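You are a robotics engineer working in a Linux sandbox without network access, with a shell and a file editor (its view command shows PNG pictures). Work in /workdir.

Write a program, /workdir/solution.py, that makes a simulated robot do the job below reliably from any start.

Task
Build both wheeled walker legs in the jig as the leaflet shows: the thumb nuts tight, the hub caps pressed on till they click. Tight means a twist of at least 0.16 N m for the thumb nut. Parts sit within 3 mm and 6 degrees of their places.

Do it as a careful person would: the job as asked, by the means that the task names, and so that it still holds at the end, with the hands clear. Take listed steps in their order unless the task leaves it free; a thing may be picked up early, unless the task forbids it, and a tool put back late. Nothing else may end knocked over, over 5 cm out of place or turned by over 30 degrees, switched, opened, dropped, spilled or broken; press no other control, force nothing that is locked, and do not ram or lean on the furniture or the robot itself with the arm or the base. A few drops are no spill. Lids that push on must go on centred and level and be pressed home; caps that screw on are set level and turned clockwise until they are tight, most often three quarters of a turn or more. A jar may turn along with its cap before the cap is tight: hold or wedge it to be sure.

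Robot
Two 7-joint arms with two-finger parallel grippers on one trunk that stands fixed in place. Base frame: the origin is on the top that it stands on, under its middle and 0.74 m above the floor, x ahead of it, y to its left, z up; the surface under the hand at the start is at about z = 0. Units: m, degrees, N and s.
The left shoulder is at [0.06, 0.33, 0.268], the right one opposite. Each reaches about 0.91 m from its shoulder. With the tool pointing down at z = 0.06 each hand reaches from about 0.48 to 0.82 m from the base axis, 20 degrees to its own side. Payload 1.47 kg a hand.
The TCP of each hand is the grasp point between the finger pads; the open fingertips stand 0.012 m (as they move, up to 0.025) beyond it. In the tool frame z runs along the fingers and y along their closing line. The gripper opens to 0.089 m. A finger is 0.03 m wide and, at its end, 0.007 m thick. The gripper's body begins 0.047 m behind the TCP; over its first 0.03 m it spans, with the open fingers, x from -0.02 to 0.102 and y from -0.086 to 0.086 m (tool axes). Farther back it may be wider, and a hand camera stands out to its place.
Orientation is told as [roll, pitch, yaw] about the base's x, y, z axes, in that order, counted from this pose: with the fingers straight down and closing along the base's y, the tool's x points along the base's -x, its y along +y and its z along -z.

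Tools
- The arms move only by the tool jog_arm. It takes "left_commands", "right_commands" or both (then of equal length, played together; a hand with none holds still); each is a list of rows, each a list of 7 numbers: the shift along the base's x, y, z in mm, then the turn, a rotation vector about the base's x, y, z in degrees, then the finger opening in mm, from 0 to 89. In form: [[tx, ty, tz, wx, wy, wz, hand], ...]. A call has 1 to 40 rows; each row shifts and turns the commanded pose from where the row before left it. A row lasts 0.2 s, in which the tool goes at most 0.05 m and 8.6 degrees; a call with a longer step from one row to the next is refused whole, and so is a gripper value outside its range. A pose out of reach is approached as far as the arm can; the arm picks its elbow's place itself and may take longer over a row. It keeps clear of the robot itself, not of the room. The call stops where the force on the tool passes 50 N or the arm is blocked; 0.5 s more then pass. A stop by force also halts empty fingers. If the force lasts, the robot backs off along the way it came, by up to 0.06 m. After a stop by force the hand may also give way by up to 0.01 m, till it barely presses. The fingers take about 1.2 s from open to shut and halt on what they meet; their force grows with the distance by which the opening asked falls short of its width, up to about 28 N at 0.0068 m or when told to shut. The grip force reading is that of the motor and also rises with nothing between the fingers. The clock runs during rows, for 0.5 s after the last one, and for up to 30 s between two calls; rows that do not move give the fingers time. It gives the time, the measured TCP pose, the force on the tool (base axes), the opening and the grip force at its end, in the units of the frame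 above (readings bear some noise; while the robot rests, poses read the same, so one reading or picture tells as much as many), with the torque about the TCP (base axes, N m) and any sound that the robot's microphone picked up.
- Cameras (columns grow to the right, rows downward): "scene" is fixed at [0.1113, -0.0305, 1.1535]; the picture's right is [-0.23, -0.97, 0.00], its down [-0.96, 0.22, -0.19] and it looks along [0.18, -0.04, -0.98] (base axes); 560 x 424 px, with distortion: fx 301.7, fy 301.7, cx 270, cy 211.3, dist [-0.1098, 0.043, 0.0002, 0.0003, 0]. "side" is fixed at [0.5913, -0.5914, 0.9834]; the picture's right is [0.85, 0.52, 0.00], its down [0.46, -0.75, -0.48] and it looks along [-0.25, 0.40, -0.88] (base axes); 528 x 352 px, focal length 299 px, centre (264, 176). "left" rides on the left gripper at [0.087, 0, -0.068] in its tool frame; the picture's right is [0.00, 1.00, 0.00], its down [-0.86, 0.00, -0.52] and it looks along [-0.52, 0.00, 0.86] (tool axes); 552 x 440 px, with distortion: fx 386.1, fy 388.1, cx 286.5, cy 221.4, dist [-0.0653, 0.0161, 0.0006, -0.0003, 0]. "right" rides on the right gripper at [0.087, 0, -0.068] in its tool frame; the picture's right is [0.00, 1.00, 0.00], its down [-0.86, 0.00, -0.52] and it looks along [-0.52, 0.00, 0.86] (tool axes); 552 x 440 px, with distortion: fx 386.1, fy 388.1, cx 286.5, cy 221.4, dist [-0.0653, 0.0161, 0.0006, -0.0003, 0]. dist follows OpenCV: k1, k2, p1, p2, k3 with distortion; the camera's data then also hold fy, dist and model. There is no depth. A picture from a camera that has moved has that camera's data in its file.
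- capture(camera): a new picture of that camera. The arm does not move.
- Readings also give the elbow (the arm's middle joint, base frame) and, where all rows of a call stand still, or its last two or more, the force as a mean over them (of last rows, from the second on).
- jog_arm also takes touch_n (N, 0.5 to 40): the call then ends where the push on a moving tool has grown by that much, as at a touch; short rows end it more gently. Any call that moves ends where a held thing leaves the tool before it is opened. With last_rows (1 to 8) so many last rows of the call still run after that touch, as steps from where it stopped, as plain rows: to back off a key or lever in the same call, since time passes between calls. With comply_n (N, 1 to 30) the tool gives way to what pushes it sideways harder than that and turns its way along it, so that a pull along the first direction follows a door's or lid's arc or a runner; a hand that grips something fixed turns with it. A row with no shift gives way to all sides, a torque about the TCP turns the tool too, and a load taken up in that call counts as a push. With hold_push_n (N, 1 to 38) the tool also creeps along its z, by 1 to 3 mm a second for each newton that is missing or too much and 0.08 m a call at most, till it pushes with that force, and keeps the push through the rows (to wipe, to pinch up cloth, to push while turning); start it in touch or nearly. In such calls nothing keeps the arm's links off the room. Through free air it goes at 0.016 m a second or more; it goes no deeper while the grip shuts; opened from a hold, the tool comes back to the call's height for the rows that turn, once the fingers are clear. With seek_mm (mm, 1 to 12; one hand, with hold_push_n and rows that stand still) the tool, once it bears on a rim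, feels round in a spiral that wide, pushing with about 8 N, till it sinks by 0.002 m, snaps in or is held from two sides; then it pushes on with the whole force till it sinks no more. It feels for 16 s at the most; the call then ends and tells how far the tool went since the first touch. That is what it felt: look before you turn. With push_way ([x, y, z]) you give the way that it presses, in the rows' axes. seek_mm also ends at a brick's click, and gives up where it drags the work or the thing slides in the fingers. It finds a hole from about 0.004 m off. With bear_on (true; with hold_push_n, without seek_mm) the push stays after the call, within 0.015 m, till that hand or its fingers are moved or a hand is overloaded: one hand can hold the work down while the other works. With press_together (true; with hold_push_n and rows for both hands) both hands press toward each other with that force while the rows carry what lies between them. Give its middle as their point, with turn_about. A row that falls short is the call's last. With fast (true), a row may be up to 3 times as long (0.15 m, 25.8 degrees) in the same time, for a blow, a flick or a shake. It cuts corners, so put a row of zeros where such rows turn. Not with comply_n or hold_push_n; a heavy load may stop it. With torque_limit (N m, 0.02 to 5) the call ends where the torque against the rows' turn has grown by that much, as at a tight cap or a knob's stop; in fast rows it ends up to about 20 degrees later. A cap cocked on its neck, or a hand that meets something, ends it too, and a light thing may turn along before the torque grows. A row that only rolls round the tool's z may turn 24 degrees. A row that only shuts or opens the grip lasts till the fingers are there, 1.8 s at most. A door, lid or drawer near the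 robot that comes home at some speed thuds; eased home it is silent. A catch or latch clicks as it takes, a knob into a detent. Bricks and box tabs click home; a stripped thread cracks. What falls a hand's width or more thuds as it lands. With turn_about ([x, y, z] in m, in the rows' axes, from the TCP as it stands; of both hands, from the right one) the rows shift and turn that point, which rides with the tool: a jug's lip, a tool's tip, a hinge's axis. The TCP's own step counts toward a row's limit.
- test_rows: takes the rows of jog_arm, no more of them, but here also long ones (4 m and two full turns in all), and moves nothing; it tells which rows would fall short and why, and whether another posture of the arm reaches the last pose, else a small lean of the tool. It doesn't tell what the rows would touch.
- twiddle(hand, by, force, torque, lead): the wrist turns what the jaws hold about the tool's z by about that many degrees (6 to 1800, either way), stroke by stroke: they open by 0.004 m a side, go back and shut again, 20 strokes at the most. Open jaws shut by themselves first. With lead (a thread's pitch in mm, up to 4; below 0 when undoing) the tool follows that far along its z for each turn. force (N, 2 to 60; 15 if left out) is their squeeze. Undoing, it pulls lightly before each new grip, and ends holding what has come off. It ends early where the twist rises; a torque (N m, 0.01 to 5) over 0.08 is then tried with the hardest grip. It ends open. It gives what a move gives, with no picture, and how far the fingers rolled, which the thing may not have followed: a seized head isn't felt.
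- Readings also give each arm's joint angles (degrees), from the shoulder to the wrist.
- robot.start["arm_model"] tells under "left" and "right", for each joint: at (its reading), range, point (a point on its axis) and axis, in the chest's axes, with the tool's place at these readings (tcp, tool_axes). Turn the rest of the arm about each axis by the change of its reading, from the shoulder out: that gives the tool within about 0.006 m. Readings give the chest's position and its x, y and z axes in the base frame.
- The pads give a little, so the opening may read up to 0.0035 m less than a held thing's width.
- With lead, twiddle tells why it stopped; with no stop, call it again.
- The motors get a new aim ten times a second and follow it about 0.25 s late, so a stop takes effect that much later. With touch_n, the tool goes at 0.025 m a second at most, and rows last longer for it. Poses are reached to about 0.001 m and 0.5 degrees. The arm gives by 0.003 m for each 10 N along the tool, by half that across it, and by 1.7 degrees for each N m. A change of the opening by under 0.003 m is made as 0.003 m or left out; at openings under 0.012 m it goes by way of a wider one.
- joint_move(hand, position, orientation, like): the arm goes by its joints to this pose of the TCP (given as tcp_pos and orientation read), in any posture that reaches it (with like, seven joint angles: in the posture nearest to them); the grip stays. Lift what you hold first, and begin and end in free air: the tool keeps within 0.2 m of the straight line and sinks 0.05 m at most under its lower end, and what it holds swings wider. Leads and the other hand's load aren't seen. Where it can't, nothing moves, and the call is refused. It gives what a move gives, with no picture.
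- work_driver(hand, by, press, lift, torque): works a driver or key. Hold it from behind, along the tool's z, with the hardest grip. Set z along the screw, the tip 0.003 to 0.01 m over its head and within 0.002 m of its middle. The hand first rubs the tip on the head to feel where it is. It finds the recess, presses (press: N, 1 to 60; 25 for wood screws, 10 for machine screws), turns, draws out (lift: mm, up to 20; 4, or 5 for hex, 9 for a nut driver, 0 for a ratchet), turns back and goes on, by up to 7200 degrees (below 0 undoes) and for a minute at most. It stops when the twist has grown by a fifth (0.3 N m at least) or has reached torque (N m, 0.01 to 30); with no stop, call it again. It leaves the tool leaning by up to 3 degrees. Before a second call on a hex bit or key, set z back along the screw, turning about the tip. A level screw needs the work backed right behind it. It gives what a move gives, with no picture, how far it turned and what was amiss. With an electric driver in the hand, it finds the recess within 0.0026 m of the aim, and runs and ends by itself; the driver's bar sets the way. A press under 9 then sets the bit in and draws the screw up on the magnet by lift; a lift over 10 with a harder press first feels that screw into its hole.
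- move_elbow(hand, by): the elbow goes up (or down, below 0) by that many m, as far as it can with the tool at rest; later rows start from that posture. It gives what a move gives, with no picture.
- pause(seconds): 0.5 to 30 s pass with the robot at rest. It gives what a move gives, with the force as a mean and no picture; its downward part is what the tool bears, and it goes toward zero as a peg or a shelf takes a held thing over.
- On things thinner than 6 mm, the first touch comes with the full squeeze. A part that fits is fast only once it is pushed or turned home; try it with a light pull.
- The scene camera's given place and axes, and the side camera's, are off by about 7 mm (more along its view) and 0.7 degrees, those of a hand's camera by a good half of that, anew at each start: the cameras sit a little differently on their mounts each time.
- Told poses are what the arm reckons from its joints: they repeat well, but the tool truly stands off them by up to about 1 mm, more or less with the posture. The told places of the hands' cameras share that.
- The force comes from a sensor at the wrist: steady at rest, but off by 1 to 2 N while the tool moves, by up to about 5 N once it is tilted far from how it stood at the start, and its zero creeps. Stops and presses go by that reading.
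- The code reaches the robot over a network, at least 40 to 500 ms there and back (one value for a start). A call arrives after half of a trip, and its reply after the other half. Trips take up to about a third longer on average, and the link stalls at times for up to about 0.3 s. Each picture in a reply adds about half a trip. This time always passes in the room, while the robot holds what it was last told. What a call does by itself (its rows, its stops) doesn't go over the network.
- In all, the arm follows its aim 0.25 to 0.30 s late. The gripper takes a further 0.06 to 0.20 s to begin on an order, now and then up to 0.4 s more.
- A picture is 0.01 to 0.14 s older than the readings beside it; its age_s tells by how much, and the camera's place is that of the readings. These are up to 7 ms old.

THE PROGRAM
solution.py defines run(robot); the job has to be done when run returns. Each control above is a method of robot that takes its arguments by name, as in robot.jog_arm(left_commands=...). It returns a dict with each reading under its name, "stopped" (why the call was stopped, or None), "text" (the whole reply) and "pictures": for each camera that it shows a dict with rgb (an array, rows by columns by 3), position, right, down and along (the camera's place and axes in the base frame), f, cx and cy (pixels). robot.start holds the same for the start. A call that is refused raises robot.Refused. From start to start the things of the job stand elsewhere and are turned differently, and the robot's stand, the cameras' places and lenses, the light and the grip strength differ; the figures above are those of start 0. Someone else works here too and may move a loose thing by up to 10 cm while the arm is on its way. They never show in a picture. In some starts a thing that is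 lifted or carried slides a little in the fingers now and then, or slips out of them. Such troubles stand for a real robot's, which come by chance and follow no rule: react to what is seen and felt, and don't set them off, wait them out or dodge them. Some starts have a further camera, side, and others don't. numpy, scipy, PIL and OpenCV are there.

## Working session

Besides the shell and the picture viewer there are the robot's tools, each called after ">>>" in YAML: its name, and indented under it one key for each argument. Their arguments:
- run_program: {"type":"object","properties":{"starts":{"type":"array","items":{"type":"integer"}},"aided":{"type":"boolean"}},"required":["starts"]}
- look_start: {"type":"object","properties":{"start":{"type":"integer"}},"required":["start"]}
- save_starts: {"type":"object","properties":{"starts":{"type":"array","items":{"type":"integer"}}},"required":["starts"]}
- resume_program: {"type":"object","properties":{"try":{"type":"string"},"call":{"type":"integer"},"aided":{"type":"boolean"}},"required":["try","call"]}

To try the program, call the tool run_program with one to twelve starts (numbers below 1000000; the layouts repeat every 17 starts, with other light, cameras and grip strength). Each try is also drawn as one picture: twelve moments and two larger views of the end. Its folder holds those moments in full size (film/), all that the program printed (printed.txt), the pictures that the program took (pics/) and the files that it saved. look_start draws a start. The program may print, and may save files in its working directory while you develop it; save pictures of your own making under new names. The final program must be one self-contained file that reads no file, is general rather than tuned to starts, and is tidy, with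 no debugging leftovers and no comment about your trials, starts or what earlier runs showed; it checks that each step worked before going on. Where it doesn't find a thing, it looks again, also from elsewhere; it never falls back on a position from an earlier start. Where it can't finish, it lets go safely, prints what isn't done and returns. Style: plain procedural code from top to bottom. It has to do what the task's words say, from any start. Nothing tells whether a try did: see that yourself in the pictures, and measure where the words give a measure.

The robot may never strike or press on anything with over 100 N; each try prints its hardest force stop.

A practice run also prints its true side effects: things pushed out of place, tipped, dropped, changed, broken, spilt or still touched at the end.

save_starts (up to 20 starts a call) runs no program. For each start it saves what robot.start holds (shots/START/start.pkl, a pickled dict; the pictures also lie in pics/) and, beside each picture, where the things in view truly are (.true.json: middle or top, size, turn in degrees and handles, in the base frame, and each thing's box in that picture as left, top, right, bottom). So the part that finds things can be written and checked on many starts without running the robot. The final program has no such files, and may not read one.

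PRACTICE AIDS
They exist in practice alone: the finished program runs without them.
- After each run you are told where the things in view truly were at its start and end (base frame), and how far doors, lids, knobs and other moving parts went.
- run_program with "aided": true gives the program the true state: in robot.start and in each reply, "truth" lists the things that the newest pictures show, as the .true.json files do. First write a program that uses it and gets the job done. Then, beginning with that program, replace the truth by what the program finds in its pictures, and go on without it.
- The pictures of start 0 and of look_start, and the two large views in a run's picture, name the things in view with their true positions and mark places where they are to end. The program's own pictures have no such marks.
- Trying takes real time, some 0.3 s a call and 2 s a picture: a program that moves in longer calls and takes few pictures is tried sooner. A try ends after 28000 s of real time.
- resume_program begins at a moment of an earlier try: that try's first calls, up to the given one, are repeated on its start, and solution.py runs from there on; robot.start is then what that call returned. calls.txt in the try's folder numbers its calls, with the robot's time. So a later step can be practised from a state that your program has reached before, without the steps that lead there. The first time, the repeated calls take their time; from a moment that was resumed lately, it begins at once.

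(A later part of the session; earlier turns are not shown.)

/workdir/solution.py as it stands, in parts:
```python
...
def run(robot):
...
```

View /workdir/pics/a.png

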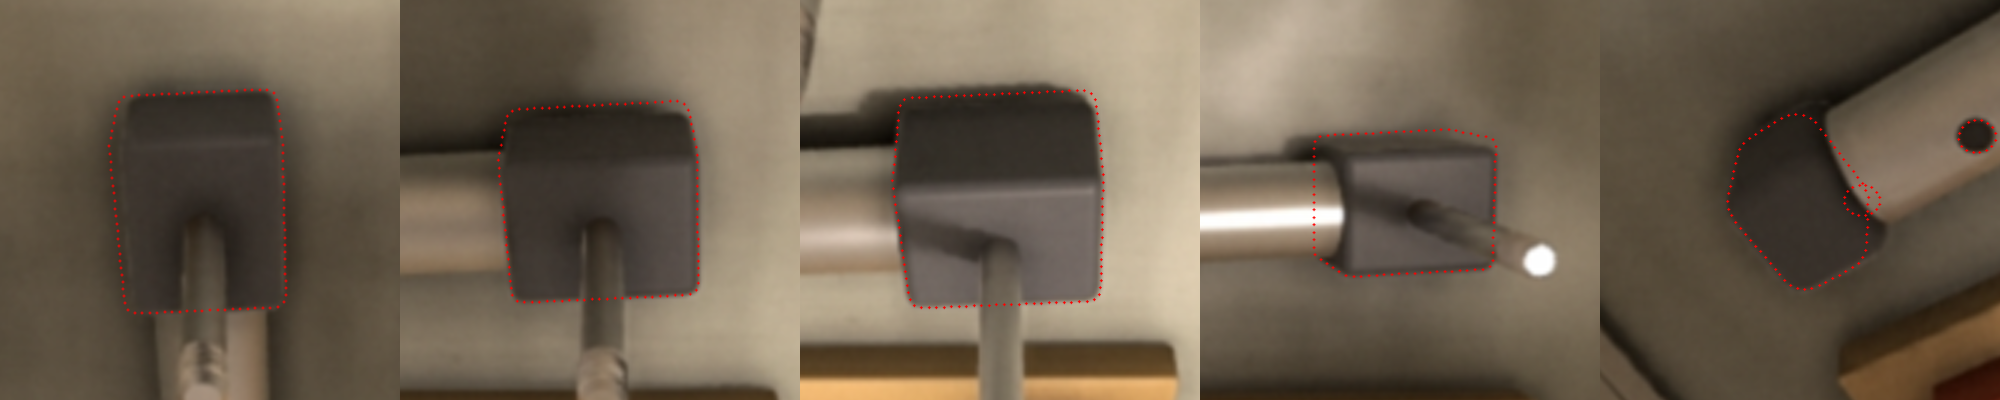

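```bash
cd /workdir
mkdir -p src; cat > src/a_head.py <<'EOF'
"""Builds two wheeled walker legs in their jig.

The order is the leaflet's, two of each: leg, spacer, bearing, wheel, bearing,
thumb nut, hub cap. Lengths are in metres and angles in degrees unless noted.
"""
from types import SimpleNamespace

import cv2
import numpy as np
from scipy.sparse.csgraph import dijkstra
from scipy.spatial.transform import Rotation

HANDS = ("left", "right")
OTHER = {"left": "right", "right": "left"}
SIDE = {"left": 1.0, "right": -1.0}
UP = np.array([0.0, 0.0, 1.0])
DOWN = np.diag([-1.0, 1.0, -1.0])
HOVER = 0.185

# The jig and a leg, each about its middle, with x pointing away from the axle.
PLATE = np.array([0.1504, 0.1095, 0.012])
POCKET_Y = 0.072
AXLE_X, AXLE_TOP = -0.115, 0.090
HOLES_X = np.arange(5) * 0.025 - 0.015
PEG_PITCH, PEG_SEAT = 0.058, 0.020

# Radius, height, width at the grip, and how far over its foot the fingertips take it.
PARTS = {
    "leg": SimpleNamespace(radius=0.016, height=0.028, width=0.0254, hold=0.006),
    "spacer": SimpleNamespace(radius=0.008, height=0.012, width=0.016, hold=0.002),
    "bearing": SimpleNamespace(radius=0.011, height=0.007, width=0.022, hold=0.001),
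    "wheel": SimpleNamespace(radius=0.0625, height=0.036, width=0.046, hold=0.020),
    "nut": SimpleNamespace(radius=0.013, height=0.0126, width=0.026, hold=0.003),
    "cap": SimpleNamespace(radius=0.023, height=0.026, width=0.046, hold=0.006),
}

# What is known of the robot and the room; filled in by run().
world = SimpleNamespace()


def spin(degrees):
    """The matrix of a turn about the vertical."""
    c, s = np.cos(np.radians(degrees)), np.sin(np.radians(degrees))
    return np.array([[c, -s, 0], [s, c, 0], [0, 0, 1]])


def turn(vector):
    """The matrix of a rotation vector in radians."""
    return Rotation.from_rotvec(vector).as_matrix()


def wrap(degrees):
    return (degrees + 180.0) % 360.0 - 180.0


def apart(a, b):
    """The distance between two points as seen from above."""
    return float(np.hypot(a[0] - b[0], a[1] - b[1]))


def at_height(p, z):
    return np.array([p[0], p[1], z])


def new_thing(kind, p, yaw=0.0):
    """A thing on the table: p is the middle of its foot."""
    return SimpleNamespace(kind=kind, p=np.array(p, float), yaw=float(yaw), built=False)


def on_thing(thing, points):
    """Points given in a thing's own axes, in the base frame."""
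    return np.asarray(points, float) @ spin(thing.yaw).T + thing.p


EOF
cat > src/b_arm.py <<'EOF'
# ---------------------------------------------------------------- the arms' shape

SHOULDER = {hand: np.array([0.06, 0.33 * SIDE[hand], 0.268]) for hand in HANDS}
SIGNS = {"left": np.array([-1.0, 1, -1, 1, -1, 1, -1]), "right": np.ones(7)}
LINK_STEP = np.array([[0, 0, 0], [0, 0, 0], [0, 0, 0.293], [0.0525, 0, 0],
                      [-0.0775, 0, 0.3425], [0, 0, 0], [-0.076, 0, 0.097]])
LOW = np.array([-175.0, -116, -175, -3, -175, -95, -175])
HIGH = np.array([175.0, 118, 175, 181, 175, 178, 175])

# Link, two ends and radius, for the right arm; the left one is its mirror image.
CAPSULES = [
    (0, (0, 0, -0.24), (0, 0, -0.06), 0.064), (0, (0, -0.012, 0), (0, 0, 0), 0.060),
    (1, (0, 0.078, 0), (0, 0.072, 0.13), 0.054), (1, (0, 0, 0.13), (0, 0, 0.23), 0.056),
    (2, (0, 0, -0.06), (0.0525, 0.025, 0), 0.054),
    (3, (0, 0.025, 0), (0, -0.074, 0), 0.052), (3, (0, -0.074, 0), (-0.0775, -0.068, 0.085), 0.050),
    (3, (-0.0775, 0, 0.085), (-0.0775, 0, 0.18), 0.050),
    (4, (0, -0.02, -0.14), (0, -0.062, -0.07), 0.034), (4, (0, -0.062, -0.07), (0, -0.06, 0), 0.034),
    (5, (0, -0.05, 0), (0, 0.018, 0), 0.046), (5, (0, 0.01, 0), (-0.076, 0, -0.015), 0.046),
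    (5, (-0.076, 0, -0.015), (-0.076, 0, 0.11), 0.044),
]
# The mast of the overhead camera, between the arms.
MAST = [((0, 0, 0.03), (0, 0, 0.06), 0.050), ((0.06, 0, 0.095), (-0.085, 0, 0.095), 0.036),
        ((0, 0, 0.10), (-0.17, 0, 0.76), 0.028), ((-0.12, -0.04, 0.81), (-0.12, 0.04, 0.81), 0.065)]


def chain(a, b, radius):
    """Balls (x, y, z, radius) that fill a capsule."""
    a, b = np.array(a, float), np.array(b, float)
    count = 2 + int(np.linalg.norm(b - a) / (0.8 * radius))
    return [(*(a + (b - a) * t), radius) for t in np.linspace(0, 1, count)]


LINK_BALLS = np.array([(link, *ball) for link, *capsule in CAPSULES for ball in chain(*capsule)])
MAST_BALLS = np.array([ball for capsule in MAST for ball in chain(*capsule)])


def tip_depth(opening):
    """How far the fingertips stand beyond the TCP."""
    return float(np.interp(opening, [0, 0.008, 0.018, 0.036, 0.046, 0.060, 0.075, 0.089],
                           [0.0242, 0.0249, 0.0253, 0.0245, 0.0233, 0.0210, 0.0173, 0.0121]))


def gripper_balls(opening):
    """The fingers, the gripper's body and its camera as balls in the tool frame."""
    tip, half = tip_depth(opening), opening / 2
    balls = [(0.093, 0, -0.085, 0.026), (0.095, 0, -0.105, 0.024), (0.055, 0, -0.11, 0.020),
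             (-0.045, 0, -0.11, 0.034)]
    for s in (-1, 1):
        balls += [(x, s * (half + 0.0035), tip - back, 0.0045)
                  for x in (-0.011, 0, 0.011) for back in (0.0045, 0.013)]
        balls += [(x, s * (half + 0.006), tip - back, 0.009) for x in (-0.007, 0.007) for back in (0.026, 0.040)]
        balls += [(0, s * (half + 0.016), tip - 0.056, 0.018), (0, s * (0.040 + 0.3 * opening), -0.062, 0.021),
                  (0, s * 0.02, -0.071, 0.024), (0, s * 0.045, -0.09, 0.025), (0, s * 0.02, -0.11, 0.040)]
    return np.array(balls)


def link_frames(hand, joints):
    """Origins and axes of the seven links and the tool, for each row of joint angles."""
    q = np.radians(np.atleast_2d(joints)) * SIGNS[hand]
    p, R = np.tile(SHOULDER[hand], (len(q), 1)), np.tile(np.eye(3), (len(q), 1, 1))
    origins, axes = np.empty((len(q), 8, 3)), np.empty((len(q), 8, 3, 3))
    for i in range(7):
        p = p + R @ LINK_STEP[i]
        c, s = np.cos(q[:, i, None]), np.sin(q[:, i, None])
        x, y, z = R[:, :, 0], R[:, :, 1], R[:, :, 2]
        R = np.stack([c * x - s * z, y, s * x + c * z] if i % 2 else [c * x + s * y, c * y - s * x, z], 2)
        origins[:, i], axes[:, i] = p, R
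    origins[:, 7], axes[:, 7] = p + 0.1498 * R[:, :, 2], R * [-1, -1, 1]
    return origins, axes


def jacobian(hand, origins, axes):
    pivots = np.stack([axes[:, i, :, 1 if i % 2 else 2] for i in range(7)], 1) * SIGNS[hand][:, None]
    return np.concatenate([np.cross(pivots, origins[:, 7:] - origins[:, :7]), 0.25 * pivots], 2).transpose(0, 2, 1)


def solve_joints(hand, p, R, seeds, rounds=25):
    """Joint angles for tool poses, each near its seed, and which of them were found."""
    q = np.array(np.atleast_2d(seeds), float)
    for k in range(rounds + 1):
        origins, axes = link_frames(hand, q)
        twist = Rotation.from_matrix(R @ axes[:, 7].transpose(0, 2, 1)).as_rotvec()
        error = np.hstack([p - origins[:, 7], 0.25 * twist])
        size = np.linalg.norm(error, axis=1)
        if k == rounds or size.max() < 1e-5:
            break
        J = jacobian(hand, origins, axes)
        damping = (1e-6 + 0.05 * size[:, None, None] ** 2) * np.eye(6)
        step = J.transpose(0, 2, 1) @ np.linalg.solve(J @ J.transpose(0, 2, 1) + damping, error[:, :, None])
        q += np.degrees(step[:, :, 0])
        q[:, ::2] = wrap(q[:, ::2])
        q[:, 1::2] = np.clip(q[:, 1::2], LOW[1::2], HIGH[1::2])
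    return q, (size < 3e-4) & (q >= LOW).all(1) & (q <= HIGH).all(1)


def arm_balls(hand, joints, load=None):
    """Centres, radii and link numbers of the balls that cover an arm and what it holds."""
    origins, axes = link_frames(hand, joints)
    tool = gripper_balls(world.opening[hand])
    load = world.load[hand] if load is None else load
    tool = np.vstack([tool, load])
    link = np.r_[LINK_BALLS[:, 0], np.full(len(tool), 7)].astype(int)
    local = np.vstack([LINK_BALLS[:, 1:4] * [1, SIGNS[hand][0], 1], tool[:, :3]])
    centres = origins[:, link] + np.einsum("nbij,bj->nbi", axes[:, link], local)
    return centres, np.r_[LINK_BALLS[:, 4], tool[:, 3]], link


# ---------------------------------------------------------------- keeping clear

def ball_gap(centres, radii, others, other_radii):
    """For each set of balls, the least gap to the other balls."""
    a, b = centres.astype(np.float32), others.astype(np.float32)
    square = (a * a).sum(-1)[..., :, None] + (b * b).sum(-1)[..., None, :] - 2 * a @ np.swapaxes(b, -1, -2)
    return ((np.sqrt(np.maximum(square, 0)) - other_radii.astype(np.float32)).min(-1) - radii).min(-1)


def room_gap(centres, radii):
    """For each set of balls, the least gap to the walls, the leaflet and the mast."""
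    x, y, z = np.moveaxis(centres, -1, 0)
    gap = np.minimum(np.minimum(world.walls["left"] - y, y - world.walls["right"]), world.walls["far"] - x)
    ahead, beside = x - world.jig.p[0] - 0.175, np.abs(y - world.jig.p[1]) - 0.235
    over = np.maximum(0.587 * z - 0.81 * ahead, z - 0.275)
    leaflet = np.hypot(np.maximum(over, 0), np.maximum(beside, 0)) + np.minimum(np.maximum(over, beside), 0)
    gap = (np.minimum(gap, leaflet) - radii).min(-1)
    return np.minimum(gap, ball_gap(centres, radii, MAST_BALLS[:, :3], MAST_BALLS[:, 3]))


def footprints(things):
    """Rows of x, y, yaw, half length, half width, corner radius and top for what stands on the table."""
    jig = world.jig
    rows = [(*jig.p[:2], jig.yaw, *PLATE[:2], 0, PLATE[2])]
    rows += [(*on_thing(jig, (x, y, 0))[:2], jig.yaw, 0.024, 0.028, 0, 0.026)
             for x in (-0.123, 0.123) for y in (-POCKET_Y, POCKET_Y)]
    for thing in things:
        x, y, z = thing.p
        if thing.kind == "board":
            rows.append((x, y, thing.yaw, 0.085, 0.0275, 0, 0.012))
            rows += [(*on_thing(thing, (k * PEG_PITCH, 0, 0))[:2], 0, 0, 0, 0.004, 0.026) for k in (-1, 0, 1)]
        elif thing.kind == "leg":
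            rows.append((x, y, thing.yaw, 0.135, 0.016, 0, z + 0.028))
            rows.append((*on_thing(thing, (AXLE_X, 0, 0))[:2], 0, 0, 0, 0.004, z + AXLE_TOP))
        else:
            rows.append((x, y, 0, 0, 0, PARTS[thing.kind].radius, z + PARTS[thing.kind].height))
    return np.array(rows)


def table_gap(centres, radii, prints):
    """For each set of balls, the least gap to the footprints."""
    dx, dy = centres[..., 0, None] - prints[:, 0], centres[..., 1, None] - prints[:, 1]
    c, s = np.cos(np.radians(prints[:, 2])), np.sin(np.radians(prints[:, 2]))
    u, v = np.abs(c * dx + s * dy) - prints[:, 3], np.abs(c * dy - s * dx) - prints[:, 4]
    aside = np.hypot(np.maximum(u, 0), np.maximum(v, 0)) + np.minimum(np.maximum(u, v), 0) - prints[:, 5]
    over = centres[..., 2, None] - prints[:, 6]
    gap = np.hypot(np.maximum(aside, 0), np.maximum(over, 0)) + np.minimum(np.maximum(aside, over), 0)
    return (gap.min(-1) - radii).min(-1)


def arm_gap(hand, joints, others=(), aloft=False):
    """For each posture, the least gap to the room, to itself and to the other arm in the given postures.

    With aloft the whole hand also has to stay above all that stands on the table.
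    """
    centres, radii, link = arm_balls(hand, joints)
    moving = np.arange(len(link)) > np.flatnonzero(link == 0)[-3]
    gap = room_gap(centres[:, moving], radii[moving])
    for near, far in ((link <= 1, link >= 4), (link == 2, link >= 5), ((link == 3) | (link == 4), link == 7)):
        own = ball_gap(centres[:, near], radii[near], centres[:, far], radii[far])
        gap = np.minimum(gap, 2 * own + 0.012)
    high = (link >= 2) & ((link < 7) | aloft)
    gap = np.minimum(gap, (centres[:, high, 2] - radii[high]).min(1) - 0.105)
    theirs, their_radii, their_link = arm_balls(OTHER[hand], others if len(others) else np.zeros(7))
    fixed = (their_link == 0) | (len(others) > 0)
    for posture in theirs:
        gap = np.minimum(gap, ball_gap(centres, radii, posture[fixed], their_radii[fixed]))
    return gap


# ---------------------------------------------------------------- readings and straight moves

def tool_axes(yaw, tilt=0.0):
    """Tool axes with the fingers down, tilted about their closing line and then turned."""
    return Rotation.from_euler("yz", [tilt, yaw], degrees=True).as_matrix() @ DOWN


def tcp(hand):
    return np.array(world.now[hand + "_tcp_pos"], float)


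def axes_of(hand):
    return Rotation.from_euler("xyz", world.now[hand + "_orientation"], degrees=True).as_matrix() @ DOWN


def joints_of(hand):
    return np.array(world.now[hand + "_joint angles"], float)


def width_of(hand):
    return float(world.now[hand + "_gripper_width"])


def lift_force(hand):
    return float(world.now[hand + "_wrist_force"][2])


def call(name, **arguments):
    """Makes a call of the robot and keeps its readings."""
    world.now = getattr(world.robot, name)(**arguments)
    world.heard += world.now["text"].lower()
    return world.now


def jog(hand, rows, **options):
    """Plays rows of (shift, turn) with the fingers' present order; tells why it stopped, if it did."""
    rows = [[float(v) for v in (*np.multiply(shift, 1000), *twist, world.opening[hand] * 1000)]
            for shift, twist in rows]
    return call("jog_arm", **{hand + "_commands": rows}, **options)["stopped"]


def glide(hand, p, R=None, step=0.025, **options):
    """Moves the tool along a straight line."""
    shift = np.asarray(p) - tcp(hand)
    twist = np.zeros(3) if R is None else Rotation.from_matrix(R @ axes_of(hand).T).as_rotvec(degrees=True)
    count = int(np.clip(np.ceil(max(np.linalg.norm(shift) / step, np.linalg.norm(twist) / 6)), 1, 40))
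    return jog(hand, [(shift / count, twist / count)] * count, **options)


def settle(hand, p, R):
    """Moves to a pose and corrects what is left over."""
    for _ in range(4):
        stopped = glide(hand, p, R)
        twist = Rotation.from_matrix(R @ axes_of(hand).T).magnitude()
        if stopped or (np.linalg.norm(tcp(hand) - p) < 0.00025 and twist < 0.005):
            break
    return not stopped and np.linalg.norm(tcp(hand) - p) < 0.001


def set_fingers(hand, opening):
    world.opening[hand] = float(np.clip(opening, 0, 0.089))
    jog(hand, [(np.zeros(3), np.zeros(3))])


def rise(hand, z=HOVER):
    if tcp(hand)[2] < z - 0.001:
        glide(hand, at_height(tcp(hand), z))


# ---------------------------------------------------------------- choosing postures and ways

def choose_posture(hand, poses, top=None, wrist_room=20.0):
    """The best of the tool poses (position, axes, penalty), and the joint angles to reach it with.

    With top, the arm is to come straight down on the pose from that height, and the angles are those up there.
    """
    places, turns, penalties = (np.array(column) for column in zip(*poses))
    now, rng = joints_of(hand), world.rng
    pick = rng.integers(len(poses), size=420)
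    seeds = rng.uniform(LOW, HIGH, (len(pick), 7))
    seeds[:300] = now + rng.normal(size=(300, 7)) * [35, 20, 35, 20, 35, 20, 100]
    seeds[150:300, 4] += 180 * rng.integers(2, size=150)
    best = None
    for spread in (14.0, 6.0, 0.0):
        q, found = solve_joints(hand, places[pick], turns[pick], seeds)
        q, pick = q[found], pick[found]
        if not len(q):
            break
        gap, slack, ease = np.ones(len(q)), np.full(len(q), 90.0), np.ones(len(q))
        for share in (0.0,) if top is None else (0.0, 0.3, 0.65, 1.0):
            if share:
                above = places[pick] + UP * share * np.maximum(top - places[pick, 2:], 0)
                raised, found = solve_joints(hand, above, turns[pick], q, 6)
                gap[~found | (np.abs(raised - q).max(1) > 30)] = -1
                q = raised
            gap = np.minimum(gap, arm_gap(hand, q))
            slack = np.minimum(slack, (np.minimum(q - LOW, HIGH - q) - np.eye(7)[6] * (wrist_room - 4)).min(1))
            ease = np.minimum(ease, np.linalg.svd(jacobian(hand, *link_frames(hand, q)), compute_uv=False)[:, -1])
        cost = (penalties[pick] + (np.abs(q - now) * [1, 1, 1, 0.5, 0.7, 0.5, 0.2]).sum(1) / 150
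                + 8 * np.clip(1 - gap / 0.055, 0, None) ** 2 + 2 * np.clip(1 - slack / 20, 0, None) ** 2
                + 4 * np.clip(1 - ease / 0.09, 0, None) ** 2)
        fits = (gap > 0.012) & (slack > 4) & (ease > 0.02)
        order = np.argsort(cost + 50 * ~fits)[:12]
        if fits[order[0]] and (best is None or cost[order[0]] < best.cost):
            k = order[0]
            best = SimpleNamespace(hand=hand, cost=cost[k], joints=q[k], p=places[pick[k]], R=turns[pick[k]],
                                   gap=gap[k])
        parents = rng.choice(order, 110)
        seeds = q[parents] + rng.normal(size=(110, 7)) * spread
        pick = np.where(rng.random(110) < 0.3, rng.integers(len(poses), size=110), pick[parents])
    return best


def between(a, b):
    return np.linspace(a, b, 2 + int(np.abs(b - a).max() / 3))


def find_way(hand, goal, others):
    """Postures that lead from the present one to the goal, with straight joint moves between them."""
    start = joints_of(hand)
    ends = arm_gap(hand, [start, goal], others, aloft=True)
    carrying = len(world.load[hand]) > 0
    lean = np.minimum(np.cos(np.radians(40 if carrying else 110)),
                      -link_frames(hand, [start, goal])[1][:, 7, 2, 2].max() - 0.05)

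    def free(q, margin):
        from_ends = np.stack([np.abs(q - end).max(1) for end in (start, goal)], 1)
        needed = np.minimum(margin, (ends - 0.003 + from_ends * 0.0004).min(1))
        return (arm_gap(hand, q, others, aloft=True) > needed) & (-link_frames(hand, q)[1][:, 7, 2, 2] > lean)

    if free(between(start, goal), 0.028).all():
        return [start, goal]
    for margin, spread in ((0.028, 25), (0.022, 45), (0.014, 70)):
        nodes = start + world.rng.random((700, 1)) * (goal - start)
        nodes += world.rng.normal(size=(700, 7)) * spread * world.rng.uniform(0.3, 1.2, (700, 1))
        origins, axes = link_frames(hand, nodes[:350])
        yaws = np.degrees(np.arctan2(-axes[:, 7, 1, 0], -axes[:, 7, 0, 0]))
        places = np.maximum(origins[:, 7], [-1, -1, HOVER + 0.02])
        nodes[:350] = solve_joints(hand, places, np.array([tool_axes(yaw) for yaw in yaws]), nodes[:350], 10)[0]
        nodes = nodes[((nodes > LOW + 5) & (nodes < HIGH - 5)).all(1)]
        nodes = np.vstack([start, goal, nodes[free(nodes, margin + 0.006)][:160]])
        lengths = np.linalg.norm((nodes[:, None] - nodes) * [1, 1, 1, 0.8, 0.6, 0.6, 0.3], axis=2) + 15
        checked = set()
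        for _ in range(250):
            before = dijkstra(lengths, indices=0, return_predecessors=True)[1]
            if before[1] < 0:
                break
            way = [1]
            while way[0] != 0:
                way.insert(0, before[way[0]])
            for a, b in zip(way, way[1:]):
                if (a, b) not in checked and not free(between(nodes[a], nodes[b]), margin).all():
                    lengths[a, b] = lengths[b, a] = 0
                    break
                checked.add((a, b))
            else:
                return list(nodes[way])
    return None


def follow(hand, way):
    """Takes the arm along a way, in pieces over which the tool goes nearly straight."""
    for a, b in zip(way, way[1:]):
        path = link_frames(hand, np.linspace(a, b, 21))[0][:, 7]
        bow = np.linalg.norm(path - np.linspace(path[0], path[-1], 21), axis=1).max()
        sag = min(path[0, 2], path[-1, 2]) - path[:, 2].min()
        for q in np.linspace(a, b, 2 + int(max(bow / 0.13, sag / 0.03)))[1:]:
            origins, axes = link_frames(hand, q)
            angles = Rotation.from_matrix(axes[0, 7] @ DOWN).as_euler("xyz", degrees=True)
            try:
                reply = call("joint_move", hand=hand, position=origins[0, 7].tolist(),
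                             orientation=angles.tolist(), like=q.tolist())
            except world.robot.Refused as refusal:
                print("REFUSED", hand, np.round(q), refusal)
                return False
            if reply["stopped"] or np.abs(joints_of(hand) - q).max() > 25:
                print("OFF", hand, np.round(q), joints_of(hand), reply["stopped"])
                return False
    return True


def make_room(hand, busy):
    """Parks an arm where it is clear of the other arm's postures."""
    rng, now = world.rng, joints_of(hand)
    rise(hand)
    places = rng.uniform([0.15, 0.12, 0.22], [0.62, 0.62, 0.45], (500, 3)) * [1, SIDE[hand], 1]
    turns = np.array([tool_axes(yaw) for yaw in rng.uniform(-180, 180, 500)])
    q, found = solve_joints(hand, places, turns, now + rng.normal(size=(500, 7)) * [40, 20, 40, 20, 30, 20, 20])
    q = q[found & ((q > LOW + 12) & (q < HIGH - 12)).all(1)]
    q = q[arm_gap(hand, q, aloft=True) > 0.03]
    centres, radii, link = arm_balls(hand, q)
    theirs, their_radii, _ = arm_balls(OTHER[hand], busy)
    moving = link > 0
    away = np.min([ball_gap(centres[:, moving], radii[moving], posture, their_radii) for posture in theirs], 0)
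    cost = (np.abs(q - now)[:, :6].sum(1) / 200 + 8 * np.clip(1 - away / 0.16, 0, None) ** 2
            + 3 * np.clip(1 - arm_gap(hand, q) / 0.06, 0, None))
    for goal in q[np.argsort(cost)[:4]]:
        way = find_way(hand, goal, [joints_of(OTHER[hand])])
        if way and follow(hand, way):
            return True
    return False


def travel(plan):
    """Brings the arm into a planned posture, with the other arm out of its way."""
    hand, other = plan.hand, OTHER[plan.hand]
    rise(hand)
    for _ in range(3):
        way = find_way(hand, plan.joints, ())
        if way is None:
            return False
        busy = np.vstack([between(a, b)[::4] for a, b in zip(way, way[1:])]
                         + [plan.joints, solve_joints(hand, plan.p, plan.R, plan.joints)[0]])
        centres, radii, _ = arm_balls(hand, busy)
        theirs, their_radii, link = arm_balls(other, joints_of(other))
        if ball_gap(centres, radii, theirs[0, link > 0], their_radii[link > 0]).min() < 0.07:
            make_room(other, busy)
        way = find_way(hand, plan.joints, [joints_of(other)])
        if way and arm_gap(hand, busy[-2:], [joints_of(other)]).min() > 0.008 and follow(hand, way):
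            return True
    return False


EOF
cat > src/c_vision.py <<'EOF'
# ---------------------------------------------------------------- pictures

CAMERA_AT = np.array([0.0866, 0.0, -0.068])
CAMERA_AXES = np.array([[0, -0.8562, -0.5166], [1, 0, 0], [0, -0.5166, 0.8562]])
CAMERA_AXES /= np.linalg.norm(CAMERA_AXES, axis=0)

# Weights on the logarithms of red, green and blue.
RED, YELLOW, BLUE = np.array([1.0, -1, 0]), np.array([0.5, 0.5, -1]), np.array([-1.0, 0, 1])
BRIGHT, WHITE = np.ones(3) / 3, np.array([0.0, 0, 1])


def circle(radius, z, count=40):
    a = np.arange(count) * 2 * np.pi / count
    return np.c_[radius * np.cos(a), radius * np.sin(a), np.full(count, z)]


def lathe(*rings):
    return np.vstack([circle(radius, z) for radius, z in rings])


def box(x0, x1, y0, y1, z0, z1):
    return np.array([[x, y, z] for x in (x0, x1) for y in (y0, y1) for z in (z0, z1)], float)


def jig_blocks():
    """The corners of the twelve red blocks, each with its lead-in towards the leg."""
    def block(inner, sign, a, b, order):
        profile = [(0, 0.012), (0.0108, 0.012), (0.0108, 0.0258), (0.0028, 0.0258), (0, 0.0219)]
        return np.array([[inner + sign * u, w, z] for u, z in profile for w in (a, b)])[:, order]

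    blocks = []
    for y in (-POCKET_Y, POCKET_Y):
        for s in (-1, 1):
            blocks.append(block(y + s * 0.0169, s, -0.1296, -0.0999, [1, 0, 2]))
            blocks.append(block(y + s * 0.0149, s, 0.1113, 0.1329, [1, 0, 2]))
        blocks.append(block(-0.1357, -1, y - 0.0119, y + 0.0119, [0, 1, 2]))
        blocks.append(block(0.1360, 1, y - 0.0098, y + 0.0098, [0, 1, 2]))
    return blocks


# Each look is a list of convex shapes, with the tint that is stronger inside than outside.
LOOKS = {
    "jig": [(box(-PLATE[0], PLATE[0], -PLATE[1], PLATE[1], 0, PLATE[2]), -BLUE)] + [(b, RED) for b in jig_blocks()],
    "leg": [(circle(0.0034, 0.0266, 16) + [x, 0, 0], -BRIGHT) for x in HOLES_X],
    "spacer": [(circle(0.008, 0.012), WHITE), (circle(0.0041, 0.012), -BRIGHT)],
    "bearing": [(circle(0.0093, 0.007), RED), (circle(0.0064, 0.007), -RED)],
    "wheel": [(circle(0.0506, 0.0248, 80), -BRIGHT), (circle(0.005, 0.031), -BRIGHT)],
    "nut": [(lathe((0.013, 0), (0.013, 0.0126)), YELLOW), (circle(0.0041, 0.0126), -BRIGHT)],
    "cap": [(lathe((0.023, 0), (0.0229, 0.0224), (0.0219, 0.024)), BLUE)],
}


def project(view, points):
    """The pixels of points in the base frame."""
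    local = (np.asarray(points) - view.p) @ view.R
    depth = np.maximum(local[..., 2], 1e-3)
    x, y, k = np.clip(local[..., 0] / depth, -3, 3), np.clip(local[..., 1] / depth, -3, 3), view.dist
    r2 = x * x + y * y
    gain = 1 + r2 * (k[0] + r2 * k[1])
    return view.centre + view.focal * np.stack([x * gain + 2 * k[2] * x * y + k[3] * (r2 + 2 * x * x),
                                                y * gain + k[2] * (r2 + 2 * y * y) + 2 * k[3] * x * y], -1)


def pixels(image, uv, outside=0.0):
    uv = np.asarray(uv, np.float32)
    grid = uv if uv.ndim == 3 else uv.reshape(1, -1, 2)
    values = cv2.remap(image, grid[..., 0], grid[..., 1], cv2.INTER_LINEAR, borderValue=(outside,) * 3)
    return values if uv.ndim == 3 else values[0]


def mounted(view, mount):
    """The view with its camera placed on the tool by the given correction."""
    return SimpleNamespace(**{**vars(view), "p": view.tool_p + view.tool_R @ (CAMERA_AT + mount[:3]),
                              "R": view.tool_R @ CAMERA_AXES @ turn(mount[3:])})


def robot_mask(view, hand):
    """1 where the robot does not stand in the picture's way."""
    clear = np.ones(view.rgb.shape[:2], np.uint8)
    clear[:3], clear[-3:], clear[:, :3], clear[:, -3:] = 0, 0, 0, 0
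    balls = [MAST_BALLS]
    for arm in HANDS:
        centres, radii, link = arm_balls(arm, joints_of(arm), np.zeros((0, 4)))
        balls.append(np.c_[centres[0], radii][(link < 5) | (arm != hand)])
    sphere = lathe((0.55, -0.9), (0.9, -0.55), (1.05, 0), (0.9, 0.55), (0.55, 0.9))[::3]
    shapes = [ball[:3] + sphere * ball[3] for ball in np.vstack(balls)]
    if hand in HANDS:
        half, tip = width_of(hand) / 2, tip_depth(width_of(hand))
        for s in (-1, 1):
            for reach, front, back in ((0.009, 0.002, -0.02), (0.015, -0.016, -0.045), (0.04, -0.034, -0.06)):
                finger = box(-0.0175, 0.0175, s * (half - 0.002), s * (half + reach), tip + back, tip + front)
                shapes.append(finger @ view.tool_R.T + view.tool_p)
    for shape in shapes:
        shape = shape[(shape - view.p) @ view.R[:, 2] > 0.02]
        if len(shape) > 3:
            cv2.fillConvexPoly(clear, cv2.convexHull(project(view, shape).round().astype(np.int32)), 0)
    return clear.astype(np.float32)


def make_view(picture, camera):
    """A picture with its camera's place, taken at the present readings."""
    axes = Rotation.from_matrix(np.array([picture["right"], picture["down"], picture["along"]], float).T)
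    view = SimpleNamespace(
        rgb=cv2.GaussianBlur(np.asarray(picture["rgb"], np.float32), (0, 0), 0.6), camera=camera,
        p=np.array(picture["position"], float), R=axes.as_matrix(),
        focal=np.array([picture["f"], picture.get("fy", picture["f"])]),
        centre=np.array([picture["cx"], picture["cy"]]), dist=np.array(picture.get("dist", np.zeros(5))))
    if camera in HANDS:
        view.tool_p, view.tool_R = tcp(camera), view.R @ CAMERA_AXES.T
        view = mounted(view, world.mount[camera])
    view.clear = robot_mask(view, camera)
    return view


def look(hand):
    call("pause", seconds=0.5)
    return make_view(world.robot.capture(camera=hand)["pictures"][hand], hand)


# ---------------------------------------------------------------- fitting outlines to edges

def outline(view, corners):
    """Points along a convex shape's outline, as weights on its corners, and their outward normals."""
    uv = project(view, corners)
    first = cv2.convexHull(uv.astype(np.float32), returnPoints=False)[:, 0]
    second = np.roll(first, -1)
    sides = uv[second] - uv[first]
    lengths = np.linalg.norm(sides, axis=1) + 1e-9
    ends = np.cumsum(lengths)
    along = np.linspace(0, ends[-1], int(np.clip(ends[-1] / 2.5, 16, 120)), endpoint=False)
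    side = np.minimum(np.searchsorted(ends, along, "right"), len(first) - 1)
    share = ((ends[side] - along) / lengths[side])[:, None]
    pick = np.eye(len(corners))
    weights = share * pick[first[side]] + (1 - share) * pick[second[side]]
    return weights, np.c_[sides[side, 1], -sides[side, 0]] / lengths[side, None]


def find_edges(view, uv, normals, tint, reach):
    """Where the tint falls off along each normal, in pixels; by how much; and whether that is in view."""
    steps = np.arange(-reach - 2, reach + 2.01, 0.5)
    line = uv[:, None] + steps[:, None] * normals[:, None]
    rgb = pixels(view.rgb, line)
    log = np.log(rgb + 4)
    fall = log[:, 2:-6] - log[:, 6:-2]
    fall = np.linalg.norm(fall, axis=2) if tint is None else fall @ tint
    best = np.argmax(fall * (1 - 0.4 * (steps[4:-4] / reach) ** 2), 1)
    rows = np.arange(len(uv))
    across = rgb[rows[:, None], best[:, None] + np.arange(9)]
    jump = across[:, 0] - across[:, -1]
    inside = np.einsum("nkc,nc->nk", across - across[:, -1:], jump) / (np.sum(jump * jump, 1)[:, None] + 1e-6)
    offsets = steps[best] + 0.5 * (np.clip(inside, 0, 1).sum(1) - 0.5)
    return offsets, fall[rows, best], pixels(view.clear, line).min(1) > 0.99


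def fit(scene, start, spread, reaches):
    """Fits numbers so that the shapes which scene(numbers) lists as (view, corners, tint) lie on their edges.

    Gives the numbers, and for each shape the share of its outline that is in view and the share found there.
    """
    start, spread = np.array(start, float), np.array(spread, float)
    x = start.copy()
    for reach in reaches:
        marks, in_view = [], []
        for view, corners, tint in scene(x):
            weights, normals = outline(view, corners)
            uv = project(view, weights @ corners)
            offsets, strength, seen = find_edges(view, uv, normals, tint, reach)
            keep = seen & (strength > 0.07)
            marks.append((weights[keep], normals[keep], (uv + offsets[:, None] * normals)[keep]))
            in_view.append((seen.mean(), max(seen.sum(), 1)))

        def misses(numbers):
            return [np.sum((project(view, weights @ corners) - edges) * normals, 1) if len(edges) else np.zeros(0)
                    for (view, corners, _), (weights, normals, edges) in zip(scene(numbers), marks)]

        miss = np.concatenate(misses(x))
        slopes = np.array([np.concatenate(misses(x + 1e-3 * nudge)) - miss for nudge in np.diag(spread)]).T * 1e3
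        step = np.zeros(len(x))
        for _ in range(6):
            trust = 4 / (1 + ((miss + slopes @ step) / (0.22 * reach)) ** 2)
            step = -np.linalg.solve(slopes.T @ (slopes * trust[:, None]) + np.eye(len(x)),
                                    slopes.T @ (trust * miss) + (x - start) / spread)
        x = x + spread * step
    found = [np.sum(np.abs(miss) < 0.9) / count for miss, (_, count) in zip(misses(x), in_view)]
    return x, np.array([share for share, _ in in_view]), np.array(found)


def refine(views, thing, shapes=None, reaches=(8, 4, 2.5, 2), rise_spread=1e-6):
    """The thing fitted to the views, with the share of its outline that was found as its match."""
    shapes = LOOKS[thing.kind] if shapes is None else shapes

    def scene(x):
        placed = [(corners @ spin(x[3]).T + x[:3], tint) for corners, tint in shapes]
        return [(view, corners, tint) for view in views for corners, tint in placed]

    turned = thing.kind in ("jig", "leg")
    x, seen, found = fit(scene, [*thing.p, thing.yaw], [0.005, 0.005, rise_spread, 3 if turned else 1e-6], reaches)
    fitted = new_thing(thing.kind, x[:3], x[3])
    fitted.seen, fitted.match = seen.mean(), float(seen @ found / max(seen.sum(), 1e-6))
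    return fitted


EOF
cat > build.sh <<'EOF'
#!/bin/sh
# usage: build.sh [job files...]
cd /workdir; cat src/a_head.py src/b_arm.py src/c_vision.py "$@" > solution.py; python3 -m py_compile solution.py
EOF
chmod +x build.sh
cat > dev/offline.py <<'EOF'
import pickle, sys, json, time, numpy as np, cv2
np.set_printoptions(precision=3,suppress=True,linewidth=200)
def load(*extra):
    g={}
    src=''.join(open('/workdir/src/'+f).read() for f in ('a_head.py','b_arm.py','c_vision.py')+extra)
    exec(compile(src,'sol','exec'),g); return g
def start(s): return pickle.load(open(f'/workdir/shots/{s}/start.pkl','rb'))
def truth(s): return json.load(open(f'/workdir/shots/{s}/pics/000_scene.true.json'))['things']
def init(g,now,jig=(0.39,-0.06)):
    w=g['world']; w.now=now; w.rng=np.random.default_rng(0); w.heard=''
    w.opening={h:0.089 for h in g['HANDS']}; w.load={h:np.zeros((0,4)) for h in g['HANDS']}; w.mount={h:np.zeros(6) for h in g['HANDS']}
    w.jig=g['new_thing']('jig',[*jig,0]); w.walls=dict(left=jig[1]+0.62,right=jig[1]-0.62,far=jig[0]+0.40); w.things=[]
    return w
EOF
cat > dev/t10.py <<'EOF'
from offline import *
g=load(); globals().update(g)
for s in (0,2,10,13):
    st=start(s); L=[t for t in truth(s) if 'leaflet' in t['name']][0]['centre']
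    w=init(g,st,(L[0]-0.29,L[1]))
    if s==2: w.walls['left']=0.46
    print(s,[arm_gap(h,joints_of(h),[joints_of(OTHER[h])]) for h in HANDS])
    for t in truth(s):
        if t['name'] in('hub cap','thumb nut','walker wheel','spacer'):
            out=[]
            for h in HANDS:
                w.opening[h]=0.05
                t0=time.time(); p=at_height(t['centre'],0.03)
                b=choose_posture(h,[(p,tool_axes(y),0) for y in range(0,360,15)],HOVER); t1=time.time()
                way=b and find_way(h,b.joints,())
                out.append(f"{h[0]} {t1-t0:.1f}s {time.time()-t1:.1f}s "+('-' if b is None else f"c{b.cost:.1f} g{b.gap*1000:.0f} {np.round(b.joints).astype(int).tolist()} way {way and len(way)}"))
            print('  ',t['name'][:8],t['centre'][:2],' | '.join(out))
EOF
cd dev; python3 t10.py
```

```text
0 [array([0.06]), array([0.176])]
   spacer [0.441, 0.179] l 0.3s 0.0s c4.1 g18 [10, -9, 11, 134, 2, 55, -130] way 2 | r 0.3s 0.0s c5.1 g18 [-86, -62, 101, 71, 61, 90, 131] way 2
   walker w [0.127, 0.144] l 0.2s 0.0s - | r 0.3s 0.0s c4.8 g18 [-58, -6, 139, 119, 4, 57, 109] way 2
   spacer [0.585, -0.464] l 0.0s 0.0s - | r 0.3s 0.0s c4.4 g18 [-36, 17, 24, 104, -8, 60, 126] way 2
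   walker w [0.412, 0.06] l 0.2s 0.0s c3.9 g18 [37, -2, 0, 127, 0, 55, -128] way 2 | r 0.2s 0.0s c4.5 g18 [-68, -40, 100, 106, 42, 72, 139] way 2
   thumb nu [0.348, 0.183] l 0.2s 0.1s c4.8 g18 [6, -28, 19, 149, 11, 58, -132] way 3 | r 0.2s 0.0s c4.7 g18 [-70, -48, 109, 88, 46, 78, 139] way 2
   hub cap [0.539, 0.198] l 0.3s 0.0s c4.0 g18 [10, 8, 5, 115, -1, 57, -134] way 2 | r 0.2s 0.0s -
   thumb nu [0.268, -0.575] l 0.0s 0.0s - | r 0.2s 0.0s c4.3 g18 [-61, -27, 11, 150, 6, 57, 125] way 2
   hub cap [0.276, -0.489] l 0.0s 0.0s - | r 0.3s 0.0s c4.7 g18 [-55, -41, 18, 158, 13, 63, 132] way 2
2 [array([0.061]), array([0.125])]
   spacer [0.394, 0.225] l 0.3s 0.1s c4.7 g18 [1, -21, 15, 145, 7, 56, -138] way 3 | r 0.2s 0.0s c5.2 g18 [-83, -68, 94, 66, 69, 95, 136] way 2
   walker w [0.611, 0.251] l 0.2s 0.0s c4.1 g18 [5, 19, 3, 100, -1, 61, -126] way 2 | r 0.0s 0.0s -
   spacer [0.37, -0.442] l 0.0s 0.0s - | r 0.2s 0.0s c4.4 g18 [-84, -46, 56, 145, 40, 70, 126] way 2
   walker w [0.457, 0.085] l 0.2s 0.0s c4.0 g18 [20, 2, 12, 122, -1, 56, -133] way 2 | r 0.2s 0.0s c4.7 g18 [-80, -49, 103, 92, 49, 78, 137] way 2
   thumb nu [0.344, 0.063] l 0.2s 0.0s c4.2 g18 [38, -12, 5, 137, 1, 55, -123] way 2 | r 0.2s 0.0s c4.4 g18 [-51, -39, 91, 115, 42, 70, 129] way 2
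   hub cap [0.135, 0.044] l 0.2s 0.0s - | r 0.2s 0.0s -
   thumb nu [0.226, -0.443] l 0.0s 0.0s - | r 0.2s 0.0s c6.1 g18 [-119, -50, 52, 149, -140, -72, 11] way 2
   hub cap [0.54, -0.559] l 0.0s 0.0s - | r 0.2s 0.0s c4.4 g18 [-49, 15, 26, 107, -8, 60, 130] way 2
10 [array([0.13]), array([0.006])]
   spacer [0.316, 0.355] l 0.3s 0.0s c4.7 g18 [50, -62, -46, 156, -41, 80, -133] way 2 | r 0.0s 0.0s -
   walker w [0.454, 0.465] l 0.3s 0.0s c4.3 g18 [-5, -7, -13, 132, -2, 55, -122] way 2 | r 0.0s 0.0s -
   spacer [0.261, -0.272] l 0.2s 0.0s c4.6 g18 [70, 35, 3, 75, -2, 70, -138] way 2 | r 0.3s 0.0s c6.6 g18 [-72, -52, 54, 148, -138, -74, 29] way 2
   walker w [0.121, 0.452] l 0.2s 0.0s c7.0 g18 [13, -57, -38, 159, 148, -74, -74] way 2 | r 0.0s 0.0s -
   thumb nu [0.267, 0.274] l 0.3s 0.0s c5.7 g18 [69, -75, -42, 162, -41, 88, -138] way 2 | r 0.2s 0.0s c4.8 g18 [69, 36, 3, 74, -2, 70, -138] way 2
   hub cap [-0.002, 0.232] l 0.2s 0.0s - | r 0.3s 0.0s -
   thumb nu [0.347, -0.037] l 0.3s 0.0s c4.0 g18 [45, 2, 7, 122, 0, 56, -128] way 2 | r 0.3s 0.0s c4.1 g18 [53, -8, -7, 133, -1, 55, -133] way 2
   hub cap [0.049, -0.124] l 0.3s 0.0s c4.2 g18 [85, 0, 7, 125, 0, 56, -119] way 2 | r 0.3s 1.0s c6.2 g18 [149, -79, -42, 163, -42, 92, -133] way 5
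13 [array([0.148]), array([0.077])]
   spacer [0.355, 0.182] l 0.3s 0.0s c4.5 g18 [32, -25, -5, 148, -2, 57, -136] way 2 | r 0.2s 0.0s c4.9 g18 [-71, -49, 108, 87, 47, 78, 138] way 2
   walker w [0.196, 0.369] l 0.2s 0.0s c7.6 g18 [30, -40, -26, 155, 161, -63, -102] way 2 | r 0.3s 0.0s -
   spacer [0.476, -0.382] l 0.0s 0.0s - | r 0.3s 0.0s c4.2 g18 [-46, -8, 38, 132, 6, 55, 123] way 2
   walker w [0.529, 0.407] l 0.3s 0.0s c4.2 g18 [-22, 4, 13, 120, -1, 56, -129] way 2 | r 0.0s 0.0s -
   thumb nu [0.087, 0.221] l 0.2s 0.0s - | r 0.2s 0.0s -
   hub cap [0.527, 0.243] l 0.2s 0.0s c4.2 g18 [-2, 4, 13, 120, -1, 56, -94] way 2 | r 0.0s 0.0s -
   thumb nu [0.244, -0.416] l 0.0s 0.0s - | r 0.3s 0.0s c6.4 g18 [64, -54, -53, 149, 138, -75, 84] way 2
   hub cap [0.321, -0.539] l 0.0s 0.0s - | r 0.3s 0.0s c4.2 g18 [-50, -24, 11, 147, 5, 56, 122] way 2
```

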